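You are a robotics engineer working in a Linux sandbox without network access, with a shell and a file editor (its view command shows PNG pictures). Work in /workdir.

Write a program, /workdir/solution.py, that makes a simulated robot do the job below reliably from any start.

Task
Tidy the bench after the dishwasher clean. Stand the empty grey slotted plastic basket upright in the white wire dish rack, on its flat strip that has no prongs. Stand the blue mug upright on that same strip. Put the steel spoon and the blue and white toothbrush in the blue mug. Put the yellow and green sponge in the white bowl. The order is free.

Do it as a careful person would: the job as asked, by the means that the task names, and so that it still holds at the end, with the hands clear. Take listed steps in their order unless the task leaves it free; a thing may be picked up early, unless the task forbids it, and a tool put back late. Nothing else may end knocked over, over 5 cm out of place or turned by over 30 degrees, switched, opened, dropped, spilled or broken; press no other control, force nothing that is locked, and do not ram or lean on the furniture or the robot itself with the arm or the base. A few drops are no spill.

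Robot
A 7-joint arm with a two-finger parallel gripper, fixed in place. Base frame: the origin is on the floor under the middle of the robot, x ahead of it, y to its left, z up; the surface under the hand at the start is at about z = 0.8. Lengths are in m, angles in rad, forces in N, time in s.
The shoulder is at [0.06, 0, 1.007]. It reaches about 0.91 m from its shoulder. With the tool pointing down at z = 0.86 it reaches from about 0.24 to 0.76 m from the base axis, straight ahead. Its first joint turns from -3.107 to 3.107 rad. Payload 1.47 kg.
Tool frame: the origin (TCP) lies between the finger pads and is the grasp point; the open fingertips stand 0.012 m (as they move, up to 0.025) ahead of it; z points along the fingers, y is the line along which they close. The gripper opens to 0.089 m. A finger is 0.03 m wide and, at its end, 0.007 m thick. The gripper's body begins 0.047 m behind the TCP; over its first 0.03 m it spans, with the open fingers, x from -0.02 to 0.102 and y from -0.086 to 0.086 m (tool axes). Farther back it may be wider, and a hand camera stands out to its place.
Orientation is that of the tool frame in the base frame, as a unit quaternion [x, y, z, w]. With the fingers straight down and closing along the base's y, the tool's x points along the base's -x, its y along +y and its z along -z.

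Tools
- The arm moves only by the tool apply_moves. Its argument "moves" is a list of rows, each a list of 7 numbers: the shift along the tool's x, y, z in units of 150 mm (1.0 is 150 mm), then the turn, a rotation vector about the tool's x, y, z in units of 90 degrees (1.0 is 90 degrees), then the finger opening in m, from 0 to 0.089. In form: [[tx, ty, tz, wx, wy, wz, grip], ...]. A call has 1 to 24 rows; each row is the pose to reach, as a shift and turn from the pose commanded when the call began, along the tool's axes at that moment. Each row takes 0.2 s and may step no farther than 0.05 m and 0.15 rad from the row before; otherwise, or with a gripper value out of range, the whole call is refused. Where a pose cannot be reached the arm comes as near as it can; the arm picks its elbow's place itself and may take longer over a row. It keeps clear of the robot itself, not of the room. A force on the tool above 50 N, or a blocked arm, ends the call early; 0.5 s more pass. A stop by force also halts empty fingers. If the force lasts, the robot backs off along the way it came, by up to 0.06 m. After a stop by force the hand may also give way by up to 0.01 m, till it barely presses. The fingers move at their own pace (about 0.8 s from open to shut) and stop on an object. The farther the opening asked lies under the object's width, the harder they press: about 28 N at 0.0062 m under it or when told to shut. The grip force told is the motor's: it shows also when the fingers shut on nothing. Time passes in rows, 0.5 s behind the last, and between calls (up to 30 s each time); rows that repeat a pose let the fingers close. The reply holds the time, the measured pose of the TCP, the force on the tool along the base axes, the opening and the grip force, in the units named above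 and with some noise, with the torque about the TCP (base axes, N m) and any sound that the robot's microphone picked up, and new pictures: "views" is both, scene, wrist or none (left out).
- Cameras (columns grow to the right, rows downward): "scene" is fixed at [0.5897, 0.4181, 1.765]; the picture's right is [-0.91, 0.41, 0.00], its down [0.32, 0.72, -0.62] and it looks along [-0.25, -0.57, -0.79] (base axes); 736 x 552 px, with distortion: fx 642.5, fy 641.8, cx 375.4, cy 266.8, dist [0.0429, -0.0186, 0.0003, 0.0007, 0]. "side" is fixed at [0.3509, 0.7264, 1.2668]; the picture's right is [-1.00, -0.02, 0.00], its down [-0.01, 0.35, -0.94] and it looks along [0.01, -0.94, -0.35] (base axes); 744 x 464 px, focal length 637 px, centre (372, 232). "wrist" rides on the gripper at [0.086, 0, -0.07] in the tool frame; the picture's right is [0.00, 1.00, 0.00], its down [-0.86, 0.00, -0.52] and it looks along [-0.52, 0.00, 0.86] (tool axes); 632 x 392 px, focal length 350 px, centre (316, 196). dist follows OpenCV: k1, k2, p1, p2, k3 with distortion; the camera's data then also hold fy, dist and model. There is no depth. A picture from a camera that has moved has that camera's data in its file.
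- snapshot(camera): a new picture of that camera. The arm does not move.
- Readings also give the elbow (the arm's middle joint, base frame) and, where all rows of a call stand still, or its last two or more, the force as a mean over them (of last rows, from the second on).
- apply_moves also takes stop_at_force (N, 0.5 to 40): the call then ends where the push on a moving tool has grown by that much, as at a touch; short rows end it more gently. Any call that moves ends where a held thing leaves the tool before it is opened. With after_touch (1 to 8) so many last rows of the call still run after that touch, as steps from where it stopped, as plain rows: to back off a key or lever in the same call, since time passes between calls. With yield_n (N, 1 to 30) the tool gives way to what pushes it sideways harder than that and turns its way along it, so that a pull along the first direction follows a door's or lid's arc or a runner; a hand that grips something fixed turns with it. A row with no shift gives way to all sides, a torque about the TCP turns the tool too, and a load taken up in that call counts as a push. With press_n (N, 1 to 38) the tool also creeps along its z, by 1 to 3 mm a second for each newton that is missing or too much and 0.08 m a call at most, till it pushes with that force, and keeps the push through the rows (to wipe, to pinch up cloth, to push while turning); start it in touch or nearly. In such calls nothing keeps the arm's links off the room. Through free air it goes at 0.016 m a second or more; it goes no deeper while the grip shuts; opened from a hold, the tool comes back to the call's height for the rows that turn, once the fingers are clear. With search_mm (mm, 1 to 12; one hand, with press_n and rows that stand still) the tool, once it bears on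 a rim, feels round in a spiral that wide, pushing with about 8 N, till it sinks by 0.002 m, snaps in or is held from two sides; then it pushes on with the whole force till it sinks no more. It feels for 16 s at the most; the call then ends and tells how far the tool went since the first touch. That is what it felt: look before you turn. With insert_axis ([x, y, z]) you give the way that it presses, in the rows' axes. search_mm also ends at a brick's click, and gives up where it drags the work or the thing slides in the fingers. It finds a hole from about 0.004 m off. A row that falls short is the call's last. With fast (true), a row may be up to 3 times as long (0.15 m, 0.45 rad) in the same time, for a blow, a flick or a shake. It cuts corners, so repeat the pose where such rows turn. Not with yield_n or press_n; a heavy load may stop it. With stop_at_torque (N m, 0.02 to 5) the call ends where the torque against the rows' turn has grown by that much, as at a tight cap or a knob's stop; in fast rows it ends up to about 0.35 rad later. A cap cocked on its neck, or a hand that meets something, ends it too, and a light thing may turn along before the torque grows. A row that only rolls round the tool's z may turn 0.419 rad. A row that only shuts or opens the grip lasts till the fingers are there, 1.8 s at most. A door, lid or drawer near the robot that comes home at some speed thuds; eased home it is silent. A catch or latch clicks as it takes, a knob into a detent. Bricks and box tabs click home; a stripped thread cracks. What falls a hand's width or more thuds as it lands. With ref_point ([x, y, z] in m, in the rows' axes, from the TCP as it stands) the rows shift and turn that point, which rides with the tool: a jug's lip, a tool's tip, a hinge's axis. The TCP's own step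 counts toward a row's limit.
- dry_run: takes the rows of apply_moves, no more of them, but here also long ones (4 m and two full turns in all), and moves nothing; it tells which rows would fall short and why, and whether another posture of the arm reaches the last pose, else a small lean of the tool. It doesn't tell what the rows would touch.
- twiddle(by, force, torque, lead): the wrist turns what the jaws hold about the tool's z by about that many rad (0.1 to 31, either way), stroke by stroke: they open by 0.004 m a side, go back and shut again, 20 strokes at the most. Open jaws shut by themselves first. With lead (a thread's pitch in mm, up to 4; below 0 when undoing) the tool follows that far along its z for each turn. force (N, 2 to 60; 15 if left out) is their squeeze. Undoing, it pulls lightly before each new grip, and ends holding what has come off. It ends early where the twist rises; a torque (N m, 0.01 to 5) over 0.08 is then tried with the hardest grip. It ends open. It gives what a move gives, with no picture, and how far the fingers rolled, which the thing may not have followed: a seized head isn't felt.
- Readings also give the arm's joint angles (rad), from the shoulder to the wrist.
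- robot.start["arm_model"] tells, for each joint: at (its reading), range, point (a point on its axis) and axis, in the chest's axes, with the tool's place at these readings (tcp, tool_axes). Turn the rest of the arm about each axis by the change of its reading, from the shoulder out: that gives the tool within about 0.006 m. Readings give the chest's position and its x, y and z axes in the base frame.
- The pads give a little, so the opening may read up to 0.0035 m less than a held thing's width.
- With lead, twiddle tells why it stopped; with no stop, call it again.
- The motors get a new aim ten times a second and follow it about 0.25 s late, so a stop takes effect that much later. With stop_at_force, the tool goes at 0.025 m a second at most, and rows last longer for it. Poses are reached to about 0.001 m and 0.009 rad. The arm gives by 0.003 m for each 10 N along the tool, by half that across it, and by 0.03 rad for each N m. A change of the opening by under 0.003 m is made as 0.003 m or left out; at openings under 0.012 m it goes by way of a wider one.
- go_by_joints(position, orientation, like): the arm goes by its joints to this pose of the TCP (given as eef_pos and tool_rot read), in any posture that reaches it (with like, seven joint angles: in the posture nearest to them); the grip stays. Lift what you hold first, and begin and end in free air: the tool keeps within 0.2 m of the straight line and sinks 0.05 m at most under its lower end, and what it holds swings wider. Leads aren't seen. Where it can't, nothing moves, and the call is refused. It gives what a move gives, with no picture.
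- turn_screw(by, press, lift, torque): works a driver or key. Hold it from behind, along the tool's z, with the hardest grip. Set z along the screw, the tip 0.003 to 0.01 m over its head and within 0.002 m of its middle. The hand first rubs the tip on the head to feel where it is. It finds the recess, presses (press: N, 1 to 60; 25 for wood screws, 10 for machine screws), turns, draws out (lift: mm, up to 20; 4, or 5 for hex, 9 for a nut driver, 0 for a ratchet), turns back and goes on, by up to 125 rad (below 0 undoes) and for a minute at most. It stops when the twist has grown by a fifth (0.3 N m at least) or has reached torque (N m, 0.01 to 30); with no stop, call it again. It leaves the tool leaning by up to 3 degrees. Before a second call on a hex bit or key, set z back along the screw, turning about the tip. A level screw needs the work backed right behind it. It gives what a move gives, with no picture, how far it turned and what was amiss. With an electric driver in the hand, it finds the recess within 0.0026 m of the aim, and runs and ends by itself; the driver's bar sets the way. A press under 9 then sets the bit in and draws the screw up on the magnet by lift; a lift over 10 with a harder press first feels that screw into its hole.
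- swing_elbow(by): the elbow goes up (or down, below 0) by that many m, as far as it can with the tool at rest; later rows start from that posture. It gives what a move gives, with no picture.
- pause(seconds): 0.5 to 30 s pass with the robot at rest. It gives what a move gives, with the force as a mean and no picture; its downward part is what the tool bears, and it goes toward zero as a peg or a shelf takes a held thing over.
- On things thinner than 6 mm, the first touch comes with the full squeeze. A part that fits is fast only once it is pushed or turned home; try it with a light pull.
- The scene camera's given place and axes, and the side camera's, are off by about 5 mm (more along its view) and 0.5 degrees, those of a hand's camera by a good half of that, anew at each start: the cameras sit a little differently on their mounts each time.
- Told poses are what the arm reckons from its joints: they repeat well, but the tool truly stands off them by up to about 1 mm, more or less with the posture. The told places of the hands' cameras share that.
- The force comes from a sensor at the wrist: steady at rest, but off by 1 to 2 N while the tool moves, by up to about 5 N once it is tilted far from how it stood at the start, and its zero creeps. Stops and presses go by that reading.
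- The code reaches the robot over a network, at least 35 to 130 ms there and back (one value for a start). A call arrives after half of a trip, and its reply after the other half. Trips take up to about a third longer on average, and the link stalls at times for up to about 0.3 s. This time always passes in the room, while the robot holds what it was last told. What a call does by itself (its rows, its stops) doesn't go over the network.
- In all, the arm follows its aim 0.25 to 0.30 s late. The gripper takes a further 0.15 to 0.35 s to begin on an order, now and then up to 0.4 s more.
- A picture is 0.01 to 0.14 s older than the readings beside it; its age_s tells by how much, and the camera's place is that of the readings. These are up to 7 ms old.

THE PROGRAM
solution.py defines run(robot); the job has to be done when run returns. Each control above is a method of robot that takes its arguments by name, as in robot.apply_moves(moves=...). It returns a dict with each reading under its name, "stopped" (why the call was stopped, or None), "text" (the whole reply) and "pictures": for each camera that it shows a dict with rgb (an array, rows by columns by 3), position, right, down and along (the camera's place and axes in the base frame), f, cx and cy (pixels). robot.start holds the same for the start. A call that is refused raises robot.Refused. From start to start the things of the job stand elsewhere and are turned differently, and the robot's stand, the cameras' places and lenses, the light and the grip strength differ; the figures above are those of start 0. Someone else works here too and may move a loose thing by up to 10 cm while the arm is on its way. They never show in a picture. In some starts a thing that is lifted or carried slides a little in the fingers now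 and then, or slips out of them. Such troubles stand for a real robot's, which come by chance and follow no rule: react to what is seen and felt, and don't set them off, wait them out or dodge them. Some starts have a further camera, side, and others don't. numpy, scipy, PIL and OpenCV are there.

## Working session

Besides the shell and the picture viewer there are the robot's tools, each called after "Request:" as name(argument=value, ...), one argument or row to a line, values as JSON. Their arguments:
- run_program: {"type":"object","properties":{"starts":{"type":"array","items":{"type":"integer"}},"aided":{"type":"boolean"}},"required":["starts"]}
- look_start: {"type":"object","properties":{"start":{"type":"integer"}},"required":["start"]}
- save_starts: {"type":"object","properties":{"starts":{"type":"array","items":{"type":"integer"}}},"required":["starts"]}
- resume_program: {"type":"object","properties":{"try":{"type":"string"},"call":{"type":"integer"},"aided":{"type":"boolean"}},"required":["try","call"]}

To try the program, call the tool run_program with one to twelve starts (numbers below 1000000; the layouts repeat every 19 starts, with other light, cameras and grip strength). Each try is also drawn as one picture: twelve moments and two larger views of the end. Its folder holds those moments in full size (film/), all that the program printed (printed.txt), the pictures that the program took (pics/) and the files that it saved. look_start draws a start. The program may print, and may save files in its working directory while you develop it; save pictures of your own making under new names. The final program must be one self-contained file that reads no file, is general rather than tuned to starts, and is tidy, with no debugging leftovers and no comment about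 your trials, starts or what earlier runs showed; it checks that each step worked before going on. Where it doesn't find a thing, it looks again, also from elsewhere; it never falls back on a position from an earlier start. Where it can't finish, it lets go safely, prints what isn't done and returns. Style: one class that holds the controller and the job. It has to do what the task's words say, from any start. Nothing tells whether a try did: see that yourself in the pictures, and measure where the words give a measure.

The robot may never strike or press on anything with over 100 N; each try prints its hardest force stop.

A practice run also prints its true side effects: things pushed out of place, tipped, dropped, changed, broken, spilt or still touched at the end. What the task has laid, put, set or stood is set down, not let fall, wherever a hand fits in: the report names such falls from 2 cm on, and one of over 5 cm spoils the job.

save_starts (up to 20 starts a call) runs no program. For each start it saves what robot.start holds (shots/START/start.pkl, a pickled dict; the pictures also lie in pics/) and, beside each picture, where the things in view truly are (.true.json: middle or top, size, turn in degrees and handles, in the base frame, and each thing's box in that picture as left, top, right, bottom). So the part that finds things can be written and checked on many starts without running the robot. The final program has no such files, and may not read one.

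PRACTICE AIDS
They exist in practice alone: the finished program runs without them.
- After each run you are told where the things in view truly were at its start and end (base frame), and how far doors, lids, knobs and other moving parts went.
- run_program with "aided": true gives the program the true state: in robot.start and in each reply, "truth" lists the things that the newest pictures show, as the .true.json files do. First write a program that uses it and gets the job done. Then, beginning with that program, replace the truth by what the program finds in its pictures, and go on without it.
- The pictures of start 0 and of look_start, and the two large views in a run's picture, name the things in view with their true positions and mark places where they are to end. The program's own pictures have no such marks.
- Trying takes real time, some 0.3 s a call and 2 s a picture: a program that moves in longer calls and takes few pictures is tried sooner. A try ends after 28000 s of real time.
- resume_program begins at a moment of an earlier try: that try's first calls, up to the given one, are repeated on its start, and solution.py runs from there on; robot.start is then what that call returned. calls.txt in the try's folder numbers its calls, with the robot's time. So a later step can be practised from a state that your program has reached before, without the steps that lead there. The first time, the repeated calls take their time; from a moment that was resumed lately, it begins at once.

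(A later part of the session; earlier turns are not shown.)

View /workdir/tmp/m_scene_0.jpg

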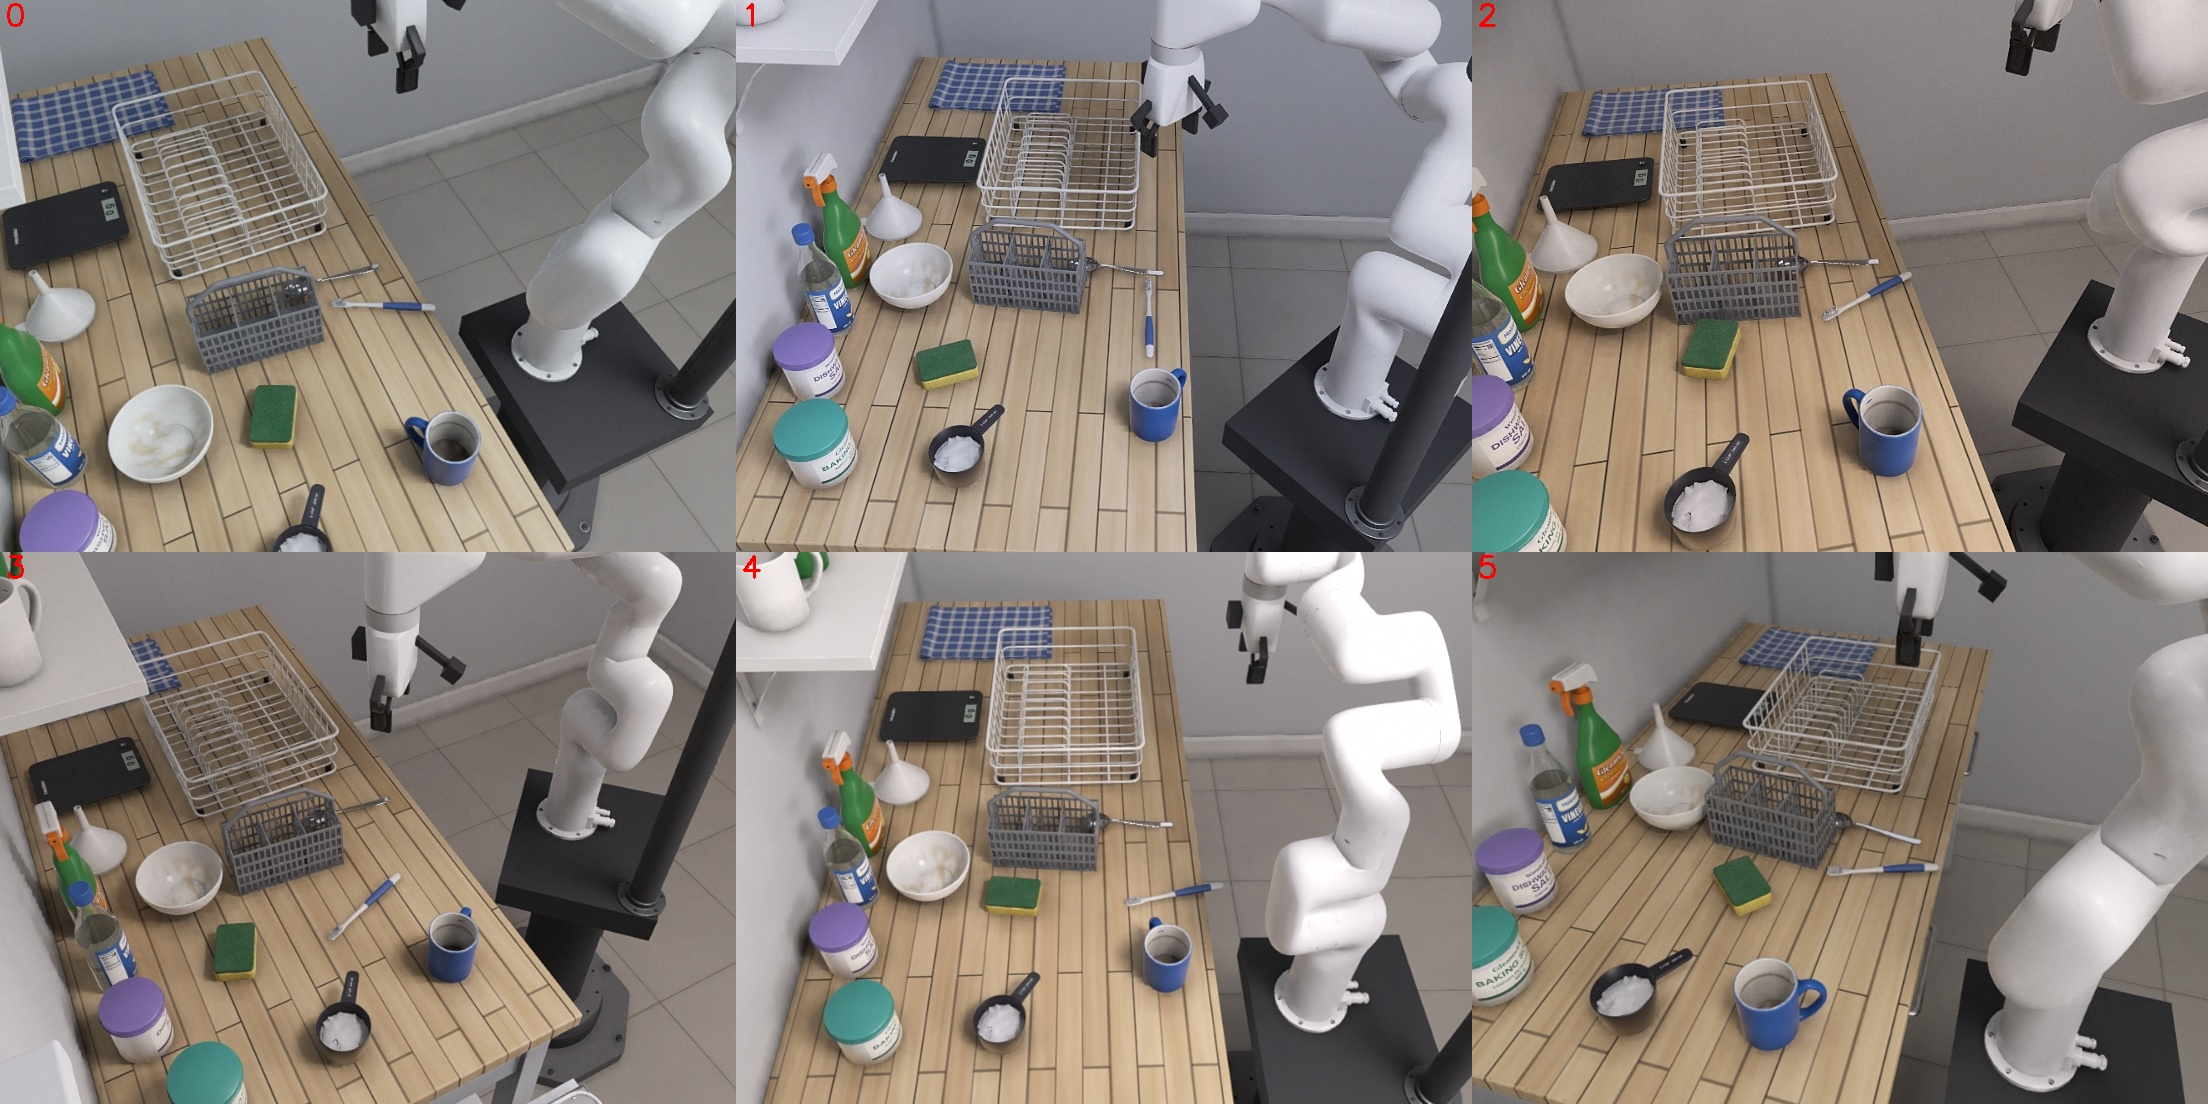

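View /workdir/tmp/m_scene_6.jpg

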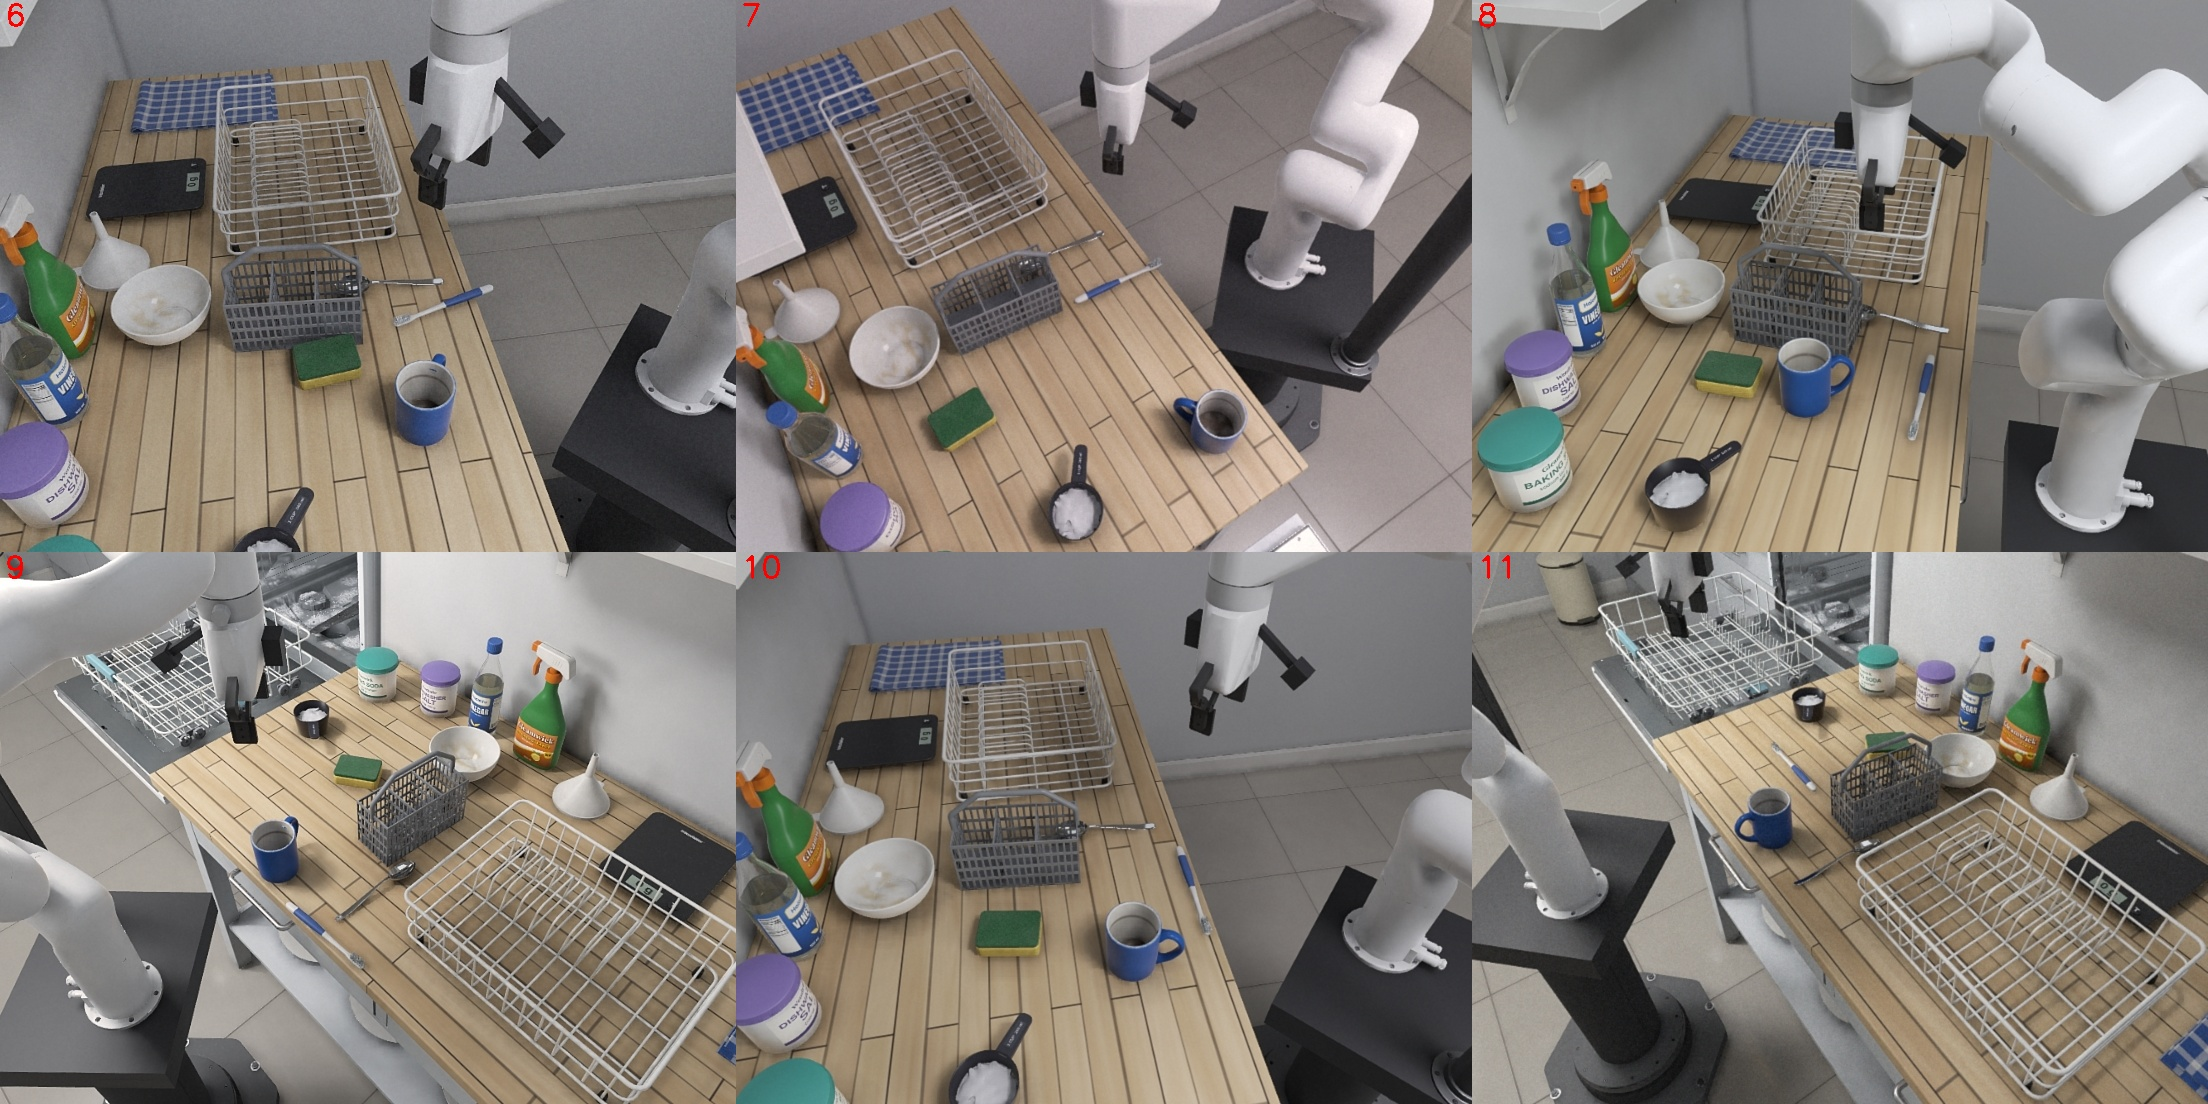

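View /workdir/tmp/m_scene_12.jpg

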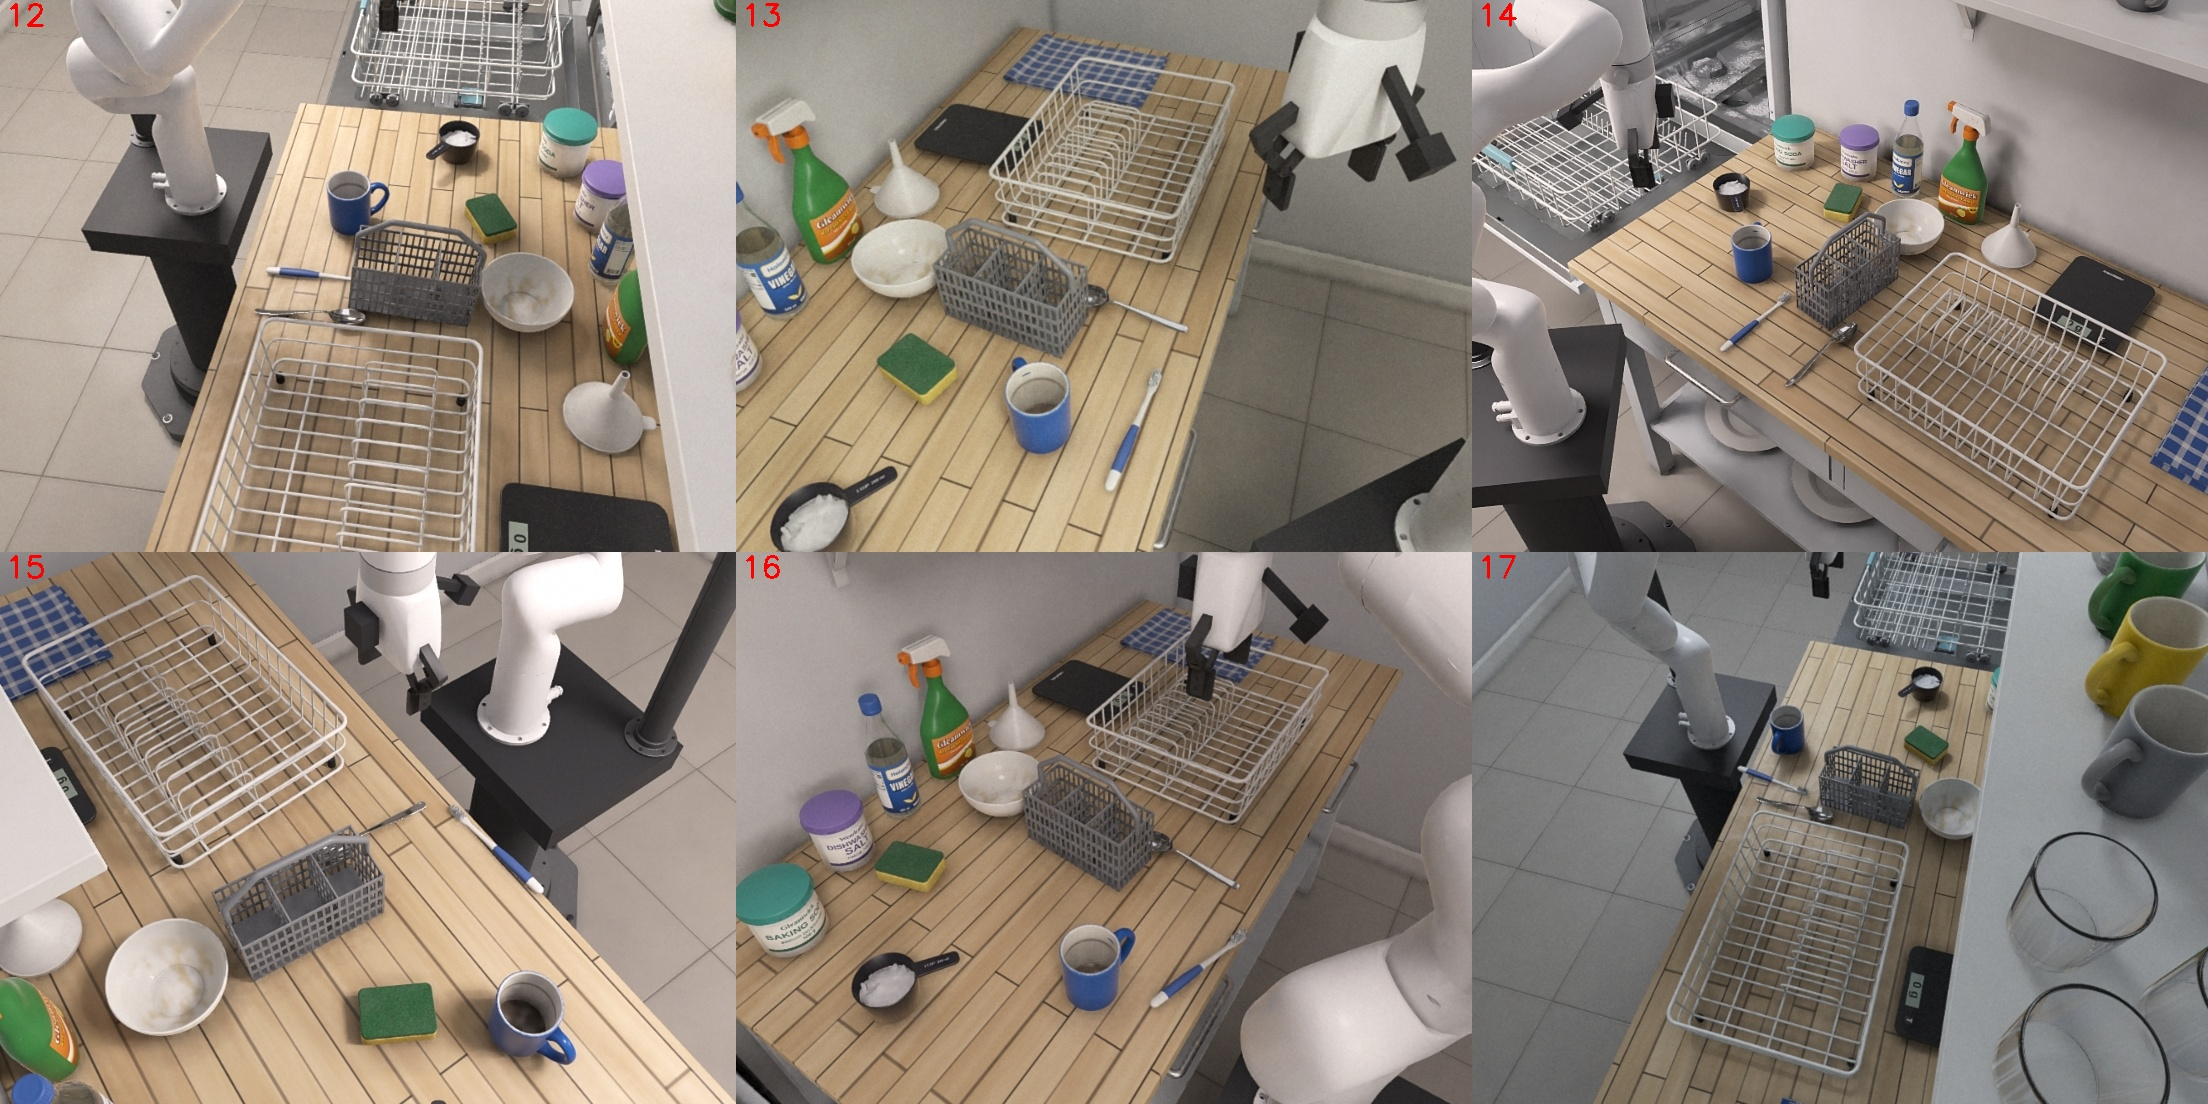

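View /workdir/tmp/m_wrist_0.jpg

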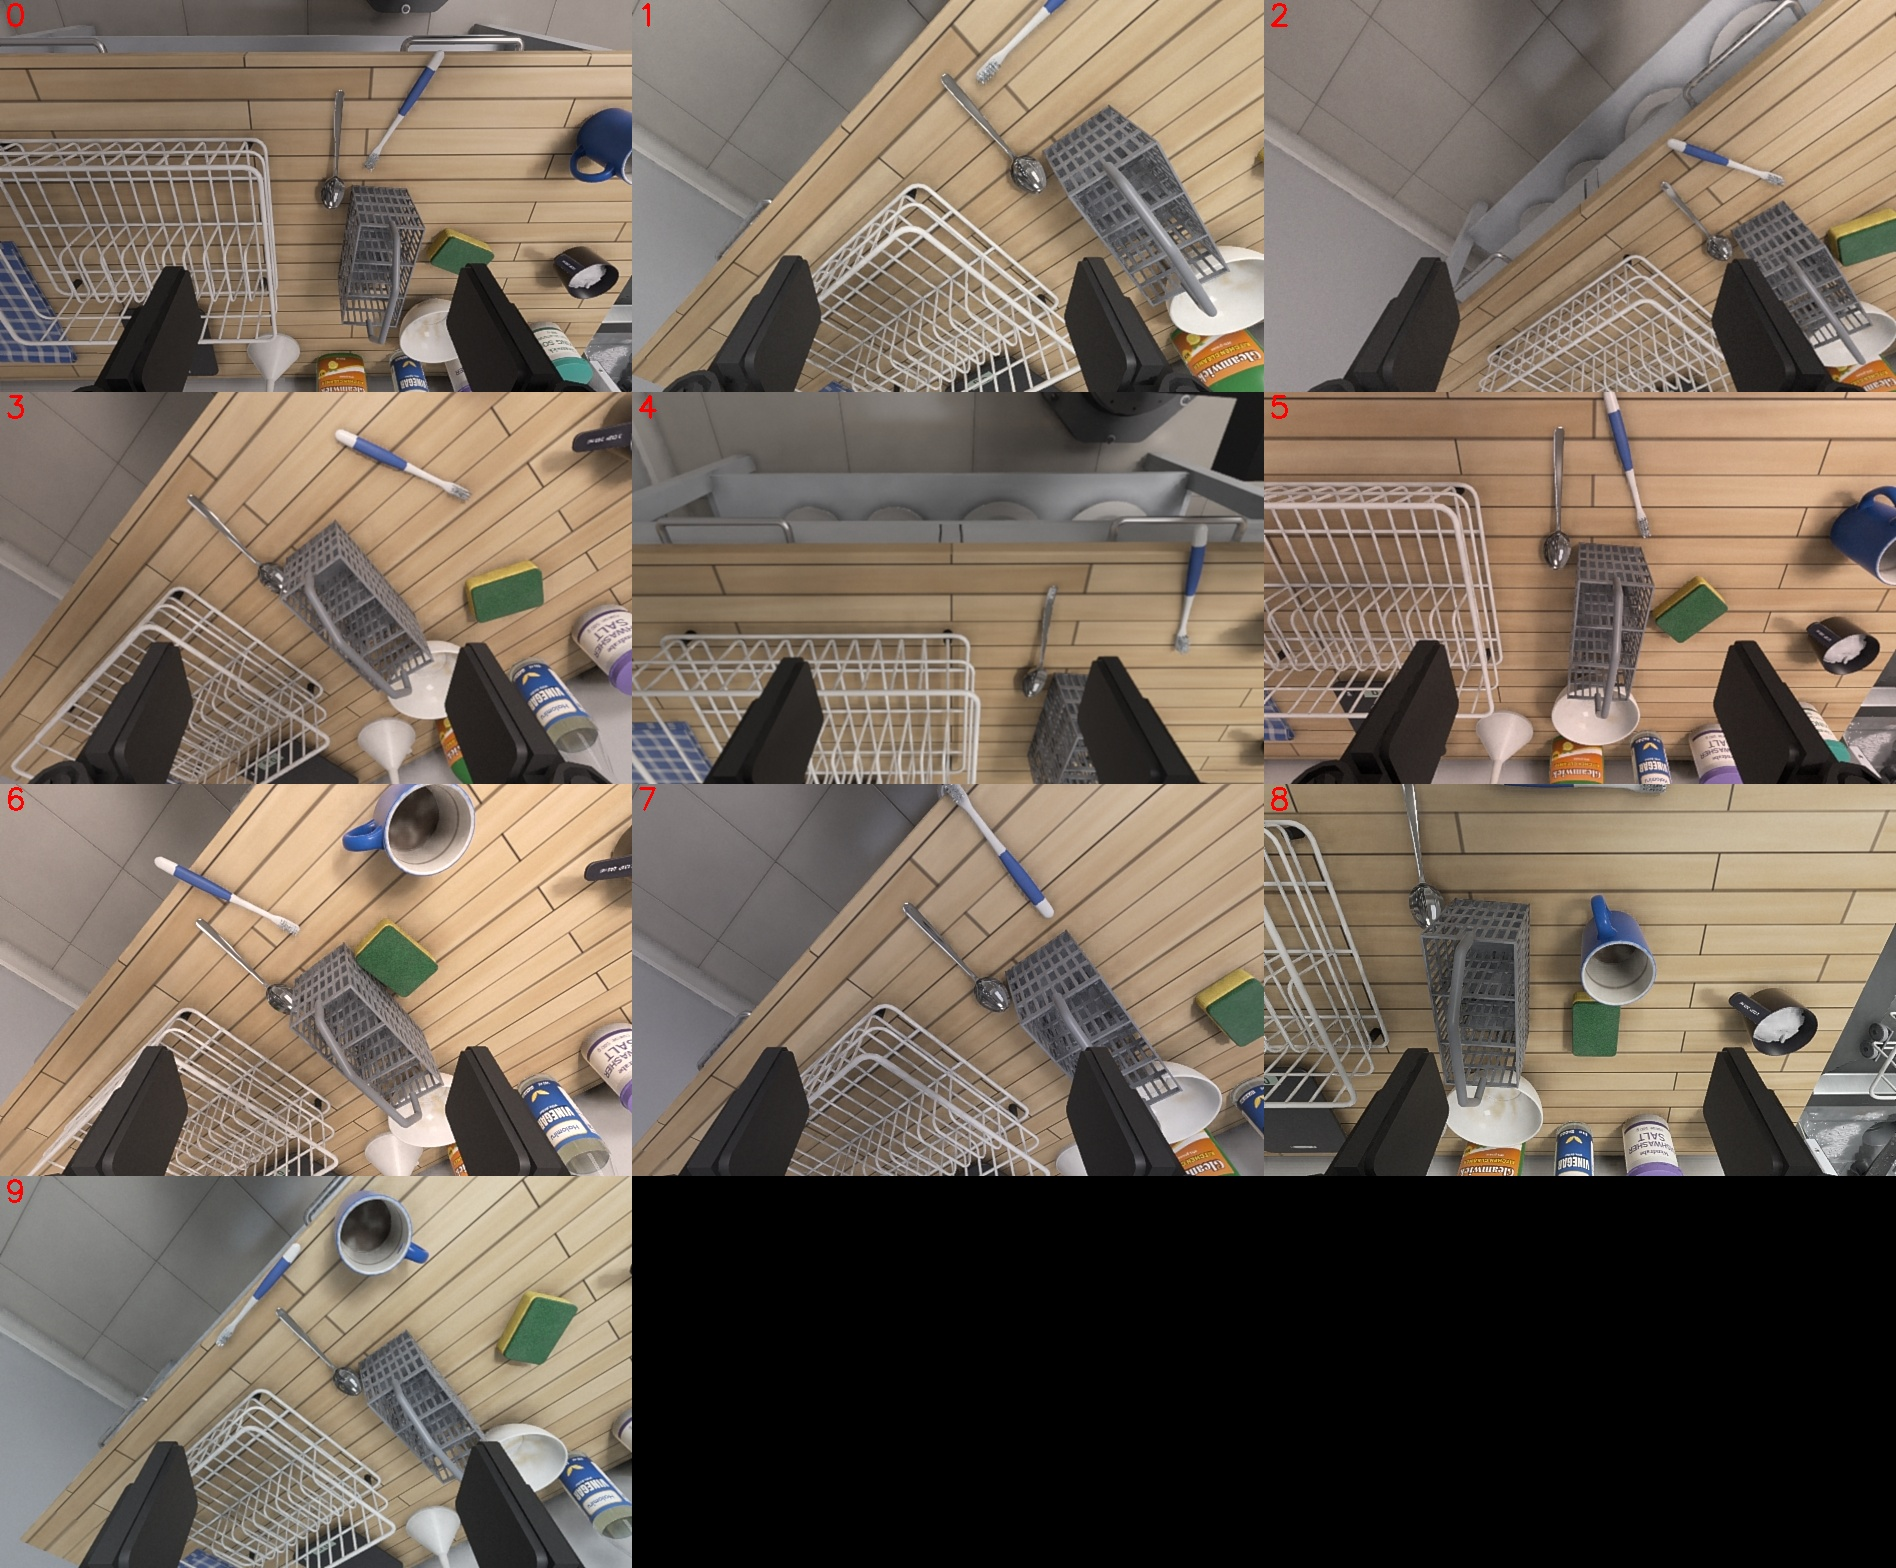

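```bash
cd /workdir; cat > solution.py <<'E'
import numpy as np, pickle
from scipy.spatial.transform import Rotation as Rot
UP=np.array([0,0,1.])
def frame(yaw,tilt):
    h=np.array([np.cos(yaw),np.sin(yaw),0])
    x=np.cos(tilt)*h+np.sin(tilt)*UP; z=np.sin(tilt)*h-np.cos(tilt)*UP
    return np.column_stack([x,np.cross(z,x),z])
def run(robot):
    r=robot.start
    shots=[]
    def go(p,yaw,tilt,name):
        R=frame(np.radians(yaw),np.radians(tilt))
        a=np.arctan2(p[1],p[0]-.06)
        try:
            r=robot.go_by_joints(position=list(p),orientation=Rot.from_matrix(R).as_quat().tolist(),like=[a,0,0,1.2,0,1.0,float(a-np.radians(yaw))])
        except robot.Refused as e:
            print('refused',name,e); return
        print(name,r['text'])
        s=robot.snapshot(camera='wrist')
        shots.append((name,s))
        return r
    go([.4,-.2,1.2],0,31,'top')
    print(shots[-1][1]['text'], shots[-1][1].keys())
    go([.42,-.5,1.1],0,31,'rack')
    go([.40,-.42,1.02],-90,45,'rack2')
    go([.30,-.55,1.02],0,65,'rack3')
    go([.46,-.2,1.08],0,31,'basket')
    go([.5,0.,1.0],-90,75,'basket side')
    go([.3,-.2,1.03],0,75,'basket end')
    go([.32,-.22,.92],90,31,'utensils')
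    go([.33,.11,1.0],0,31,'mug')
    go([.6,-.05,1.05],0,31,'bowl')
    r=robot.apply_moves(moves=[[0,0,0,0,0,0,0.03]]*2,views='both'); print(r['text']); shots.append(('half',r))
    r=robot.apply_moves(moves=[[0,0,0,0,0,0,0.0]]*2,views='both'); print(r['text']); shots.append(('shut',r))
    r=robot.dry_run(moves=[[0,0,1,0,0,0,0.0],[0,0,3,0,0,0,0.0]]); print(r)
    pickle.dump(shots,open('shots.pkl','wb'))
E
```

```text
(no output)
```

Request:
run_program(
  starts=[0],
  aided=true,
)

```text
start 0: the program ran to its end; ended at 44 s after 22 calls; force stops 0; side effects: none; picture: runs/002_start0/film.png
truly, at the start (base frame, m): cutlery basket middle [0.529, -0.202, 0.891], turned -95.0 degrees; drainer top [0.407, -0.57, 0.824], turned -90.0 degrees; used mug middle [0.349, 0.114, 0.847], turned -55.0 degrees; spoon middle [0.369, -0.266, 0.809], turned -4.0 degrees; toothbrush middle [0.309, -0.174, 0.808], turned -27.0 degrees; sponge middle [0.558, -0.043, 0.816]; used cereal bowl middle [0.718, -0.065, 0.834], turned 175.0 degrees
truly, at the end (base frame, m): cutlery basket middle [0.526, -0.2, 0.891], turned -94.0 degrees; drainer top [0.407, -0.57, 0.824], turned -90.0 degrees; used mug middle [0.349, 0.114, 0.847], turned -55.0 degrees; spoon middle [0.369, -0.266, 0.809], turned -4.0 degrees; toothbrush middle [0.309, -0.174, 0.808], turned -27.0 degrees; sponge middle [0.558, -0.043, 0.816]; used cereal bowl middle [0.718, -0.065, 0.834], turned 175.0 degrees; lid middle [0.87, -0.1, 1.027], turned -90.0 degrees; dishwasher salt lid middle [0.86, 0.03, 0.902], turned -90.0 degrees; vinegar bottle middle [0.87, -0.1, 0.916], turned -90.0 degrees; measuring cup middle [0.574, 0.157, 0.828], turned -125.0 degrees; spray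 bottle trigger middle [0.88, -0.204, 1.025], turned to -0.0 degrees (shut 0.0, open 20.0); baking soda lid middle [0.8, 0.18, 0.895], turned -90.0 degrees; dishwasher salt tub middle [0.86, 0.03, 0.852], turned -90.0 degrees; baking soda tub middle [0.8, 0.18, 0.849], turned -90.0 degrees; spray bottle middle [0.88, -0.24, 0.935], turned -90.0 degrees
truly, parts that move: kitchen scale tare button slides from 0 (shut) to 2 (open) mm: -0 at the start, -0 to -0 on the way, -0 at the end; spray bottle trigger turns from 0 (shut) to 20 (open) degrees: -0 at the start, -0 to -0 on the way, -0 at the end
ntre': [0.526, -0.2, 0.891], 'size': [0.091, 0.21, 0.182], 'yaw': -94.0, 'tilt': 0, 'foot_top_z': [0.8, 0.982], 'handles': [[0.526, -0.2, 0.975]]}, {'name': 'drainer', 'top': [0.407, -0.57, 0.824], 'size': [0.38, 0.134], 'yaw': -90.0}, {'name': 'used mug', 'centre': [0.349, 0.114, 0.847], 'size': [0.116, 0.078, 0.095], 'yaw': -55.0, 'tilt': 0, 'foot_top_z': [0.8, 0.895], 'handles': [[0.38, 0.07, 0.855]]}, {'name': 'spoon', 'centre': [0.369, -0.266, 0.809], 'size': [0.189, 0.039, 0.018], 'yaw': -4.0, 'tilt': 14, 'foot_top_z': [0.795, 0.823], 'handles': [[0.343, -0.264, 0.809]]}, {'name': 'toothbrush', 'centre': [0.309, -0.174, 0.808], 'size': [0.19, 0.015, 0.017], 'yaw': -27.0, 'tilt': 0, 'foot_top_z': [0.8, 0.817], 'handles': [[0.275, -0.157, 0.804]]}, {'name': 'sponge', 'centre': [0.558, -0.043, 0.816], 'corners': [[0.604, -0.015, 0.803], [0.55, 0.01, 0.817], [0.512, -0.071, 0.829], [0.566, -0.096, 0.803]], 'top_z': 0.832}, {'name': 'used cereal bowl', 'centre': [0.718, -0.065, 0.834], 'size': [0.15, 0.148, 0.068], 'yaw': 175.0, 'tilt': 0, 'foot_top_z': [0.8, 0.868]}, {'name': 'lid', 'centre': [0.87, -0.1, 1.027], 'size': [0.032, 0.032, 0.018], 'yaw': -90.0, 'tilt': 0, 'foot_top_z':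 [1.018, 1.036]}, {'name': 'dishwasher salt lid', 'centre': [0.86, 0.03, 0.902], 'size': [0.092, 0.09, 0.014], 'yaw': -90.0, 'tilt': 0, 'foot_top_z': [0.895, 0.908]}, {'name': 'vinegar bottle', 'centre': [0.87, -0.1, 0.916], 'size': [0.066, 0.066, 0.233], 'yaw': -90.0, 'tilt': 0, 'foot_top_z': [0.8, 1.033]}, {'name': 'measuring cup', 'centre': [0.574, 0.157, 0.828], 'size': [0.14, 0.081, 0.055], 'yaw': -125.0, 'tilt': 0, 'foot_top_z': [0.8, 0.855], 'handles': [[0.548, 0.119, 0.852]]}, {'name': 'spray bottle trigger', 'centre': [0.88, -0.204, 1.025], 'handles': [[0.88, -0.197, 1.02]], 'moves': 'turns', 'axis': [-1.0, 0.0, 0.0], 'pivot': [0.88, -0.208, 1.048], 'now': -0.0, 'shut_open': [0.0, 20.0]}, {'name': 'baking soda lid', 'centre': [0.8, 0.18, 0.895], 'size': [0.102, 0.1, 0.014], 'yaw': -90.0, 'tilt': 0, 'foot_top_z': [0.888, 0.901]}, {'name': 'dishwasher salt tub', 'centre': [0.86, 0.03, 0.852], 'size': [0.084, 0.084, 0.105], 'yaw': -90.0, 'tilt': 0, 'foot_top_z': [0.8, 0.905]}, {'name': 'baking soda tub', 'centre': [0.8, 0.18, 0.849], 'size': [0.094, 0.094, 0.098], 'yaw': -90.0, 'tilt': 0, 'foot_top_z': [0.8, 0.898]}, {'name': 'spray bottle', 'centre': [0.88, -0.24, 0.935], 'size': [0.111, 0.058, 0.27], 'yaw': -90.0, 'tilt': 0, 'foot_top_z': [0.8, 1.07]}], 'pictures': {}}
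```

```bash
cd /workdir; ls runs/002_start0 runs/002_start0/pics; cat runs/002_start0/calls.txt | cut -c1-200; grep -v "^truth" runs/002_start0/printed.txt | cut -c1-400 | head -30;  grep -v "^truth" runs/002_start0/printed.txt | cut -c1-600 | tail -14
```

```text
runs/002_start0:
calls.txt
film
film.png
pics
printed.txt
shots.pkl
solution.py

runs/002_start0/pics:
000_scene.json
000_scene.png
000_side.json
000_side.png
000_wrist.json
000_wrist.png
002_wrist.json
002_wrist.png
005_wrist.json
005_wrist.png
007_wrist.json
007_wrist.png
010_wrist.json
010_wrist.png
012_wrist.json
012_wrist.png
015_wrist.json
015_wrist.png
019_wrist.json
019_wrist.png
022_wrist.json
022_wrist.png
024_wrist.json
024_wrist.png
025_scene.json
025_scene.png
025_wrist.json
025_wrist.png
026_scene.json
026_scene.png
026_wrist.json
026_wrist.png
1 4.3 s go_by_joints
2 4.5 s snapshot
3 7.1 s go_by_joints
4 7.2 s snapshot
5 11.9 s go_by_joints
6 12.0 s snapshot
7 16.8 s go_by_joints
8 16.9 s snapshot
9 19.0 s go_by_joints
10 19.1 s snapshot
11 23.7 s go_by_joints
12 23.8 s snapshot
13 30.3 s go_by_joints
14 30.4 s snapshot
15 35.8 s go_by_joints
16 35.9 s snapshot
17 39.8 s go_by_joints
18 39.9 s snapshot
19 42.0 s apply_moves
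20 43.6 s apply_moves
21 43.8 s dry_run
top time: 4.3
eef_pos: [0.4, -0.1998, 1.2]
tool_rot: [0.964, -0.001, 0.267, -0.001]
wrist_force: [0.3, -0.1, -0.3]
moment: [0.02, 0.03, 0.02]
gripper_width: 0.0888
grip_force: 0.1
joint angles: [-1.346, -0.634, 0.375, 2.039, 0.679, 1.41, -1.016]
elbow: [0.0489, 0.1349, 1.272]
chest position: [0.0001, 0.0001, 1.007]
chest axes: [[1.0, 0.0, 0.0], [0.0, 1.0, 0.0], [0.0, 0.0, 1.0]]
taken dict_keys(['stopped', 'text', 'taken', 'truth', 'pictures'])
rack time: 7.1
eef_pos: [0.4199, -0.4993, 1.1005]
tool_rot: [0.964, -0.001, 0.267, 0.001]
wrist_force: [0.5, -0.2, 0.1]
moment: [0.03, 0.07, 0.02]
gripper_width: 0.0888
grip_force: 0.1
joint angles: [-1.429, 0.276, 0.387, 1.475, 0.398, 1.164, -1.182]
elbow: [0.0971, -0.122, 1.2759]
chest position: [0.0001, 0.0001, 1.007]
chest axes: [[1.0, 0.0, 0.0], [0.0, 1.0, 0.0], [0.0, 0.0, 1.0]]
rack2 time: 11.9
eef_pos: [0.3995, -0.4199, 1.0204]
tool_rot: [-0.653, 0.653, -0.27, -0.27]
wrist_force: [-0.2, -1.2, -0.3]
moment: [0.11, -0.01, 0.02]
gripper_width: 0.0888
grip_force: 0.1
time: 43.6
eef_pos: [0.6002, -0.0492, 1.0504]
tool_rot: [0.964, 0.0, 0.266, 0.0]
wrist_force: [0.5, -0.1, 0.0]
mean force: [0.29, 0.01, -0.03]
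moment: [0.02, 0.06, 0.01]
gripper_width: 0.0
grip_force: 21.8
joint angles: [-0.182, -0.147, 0.075, 2.169, 0.117, 0.585, -0.185]
elbow: [0.07, 0.002, 1.304]
joints allow a turn about the tool's z of: [3.316, -2.967]
chest position: [0.0001, 0.0001, 1.007]
chest axes: [[1.0, 0.0, 0.0], [0.0, 1.0, 0.0], [0.0, 0.0, 1.0]]
{'stopped': None, 'text': 'every row is in reach', 'every row is in reach': '', 'truth': [{'name': 'cutlery basket', 'centre': [0.526, -0.2, 0.891], 'size': [0.091, 0.21, 0.182], 'yaw': -94.0, 'tilt': 0, 'foot_top_z': [0.8, 0.982], 'handles': [[0.526, -0.2, 0.975]]}, {'name': 'drainer', 'top': [0.407, -0.57, 0.824], 'size': [0.38, 0.134], 'yaw': -90.0}, {'name': 'used mug', 'centre': [0.349, 0.114, 0.847], 'size': [0.116, 0.078, 0.095], 'yaw': -55.0, 'tilt': 0, 'foot_top_z': [0.8, 0.895], 'handles': [[0.38, 0.07, 0.855]]}, {'name': 'spoon', 'centre': [0.369, -0.266, 0.809], 'size': [0.189, 0.0
```

```bash
cd /workdir; grep -E "^(joint angles|[a-z0-9 ]* time|refused)" runs/002_start0/printed.txt | cut -c1-300; python3 - <<'E'
import pickle,cv2,numpy as np
S=pickle.load(open('runs/002_start0/shots.pkl','rb'))
ims=[s['pictures']['wrist']['rgb'][:,:,::-1] for n,s in S]
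print([n for n,s in S])
ims+= [np.zeros_like(ims[0])]*(12-len(ims))
cv2.imwrite('tmp/a.jpg',np.vstack([np.hstack(ims[i:i+3]) for i in range(0,12,3)]),[1,92])
E
```

```text
top time: 4.3
joint angles: [-1.346, -0.634, 0.375, 2.039, 0.679, 1.41, -1.016]
rack time: 7.1
joint angles: [-1.429, 0.276, 0.387, 1.475, 0.398, 1.164, -1.182]
rack2 time: 11.9
joint angles: [-0.665, -0.093, -0.075, 2.208, -0.976, 0.689, 1.508]
rack3 time: 16.8
joint angles: [-1.705, 0.36, 0.237, 1.759, 1.15, 1.243, -2.023]
basket time: 19.0
joint angles: [-1.293, -0.552, 0.569, 2.295, 0.775, 1.014, -1.056]
basket side time: 23.7
joint angles: [0.738, 0.291, -0.237, 1.976, -0.991, 1.735, 2.363]
refused basket end it found no way there; nothing moved
utensils time: 30.3
joint angles: [-0.599, -0.037, -0.316, 2.227, 0.312, 1.403, -2.609]
mug time: 35.8
joint angles: [1.791, -1.557, -0.609, 2.787, -1.19, 1.813, 1.438]
bowl time: 39.8
joint angles: [-0.182, -0.147, 0.073, 2.171, 0.119, 0.585, -0.187]
joint angles: [-0.182, -0.145, 0.075, 2.169, 0.117, 0.585, -0.185]
joint angles: [-0.182, -0.147, 0.075, 2.169, 0.117, 0.585, -0.185]
['top', 'rack', 'rack2', 'rack3', 'basket', 'basket side', 'utensils', 'mug', 'bowl', 'half', 'shut']
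```

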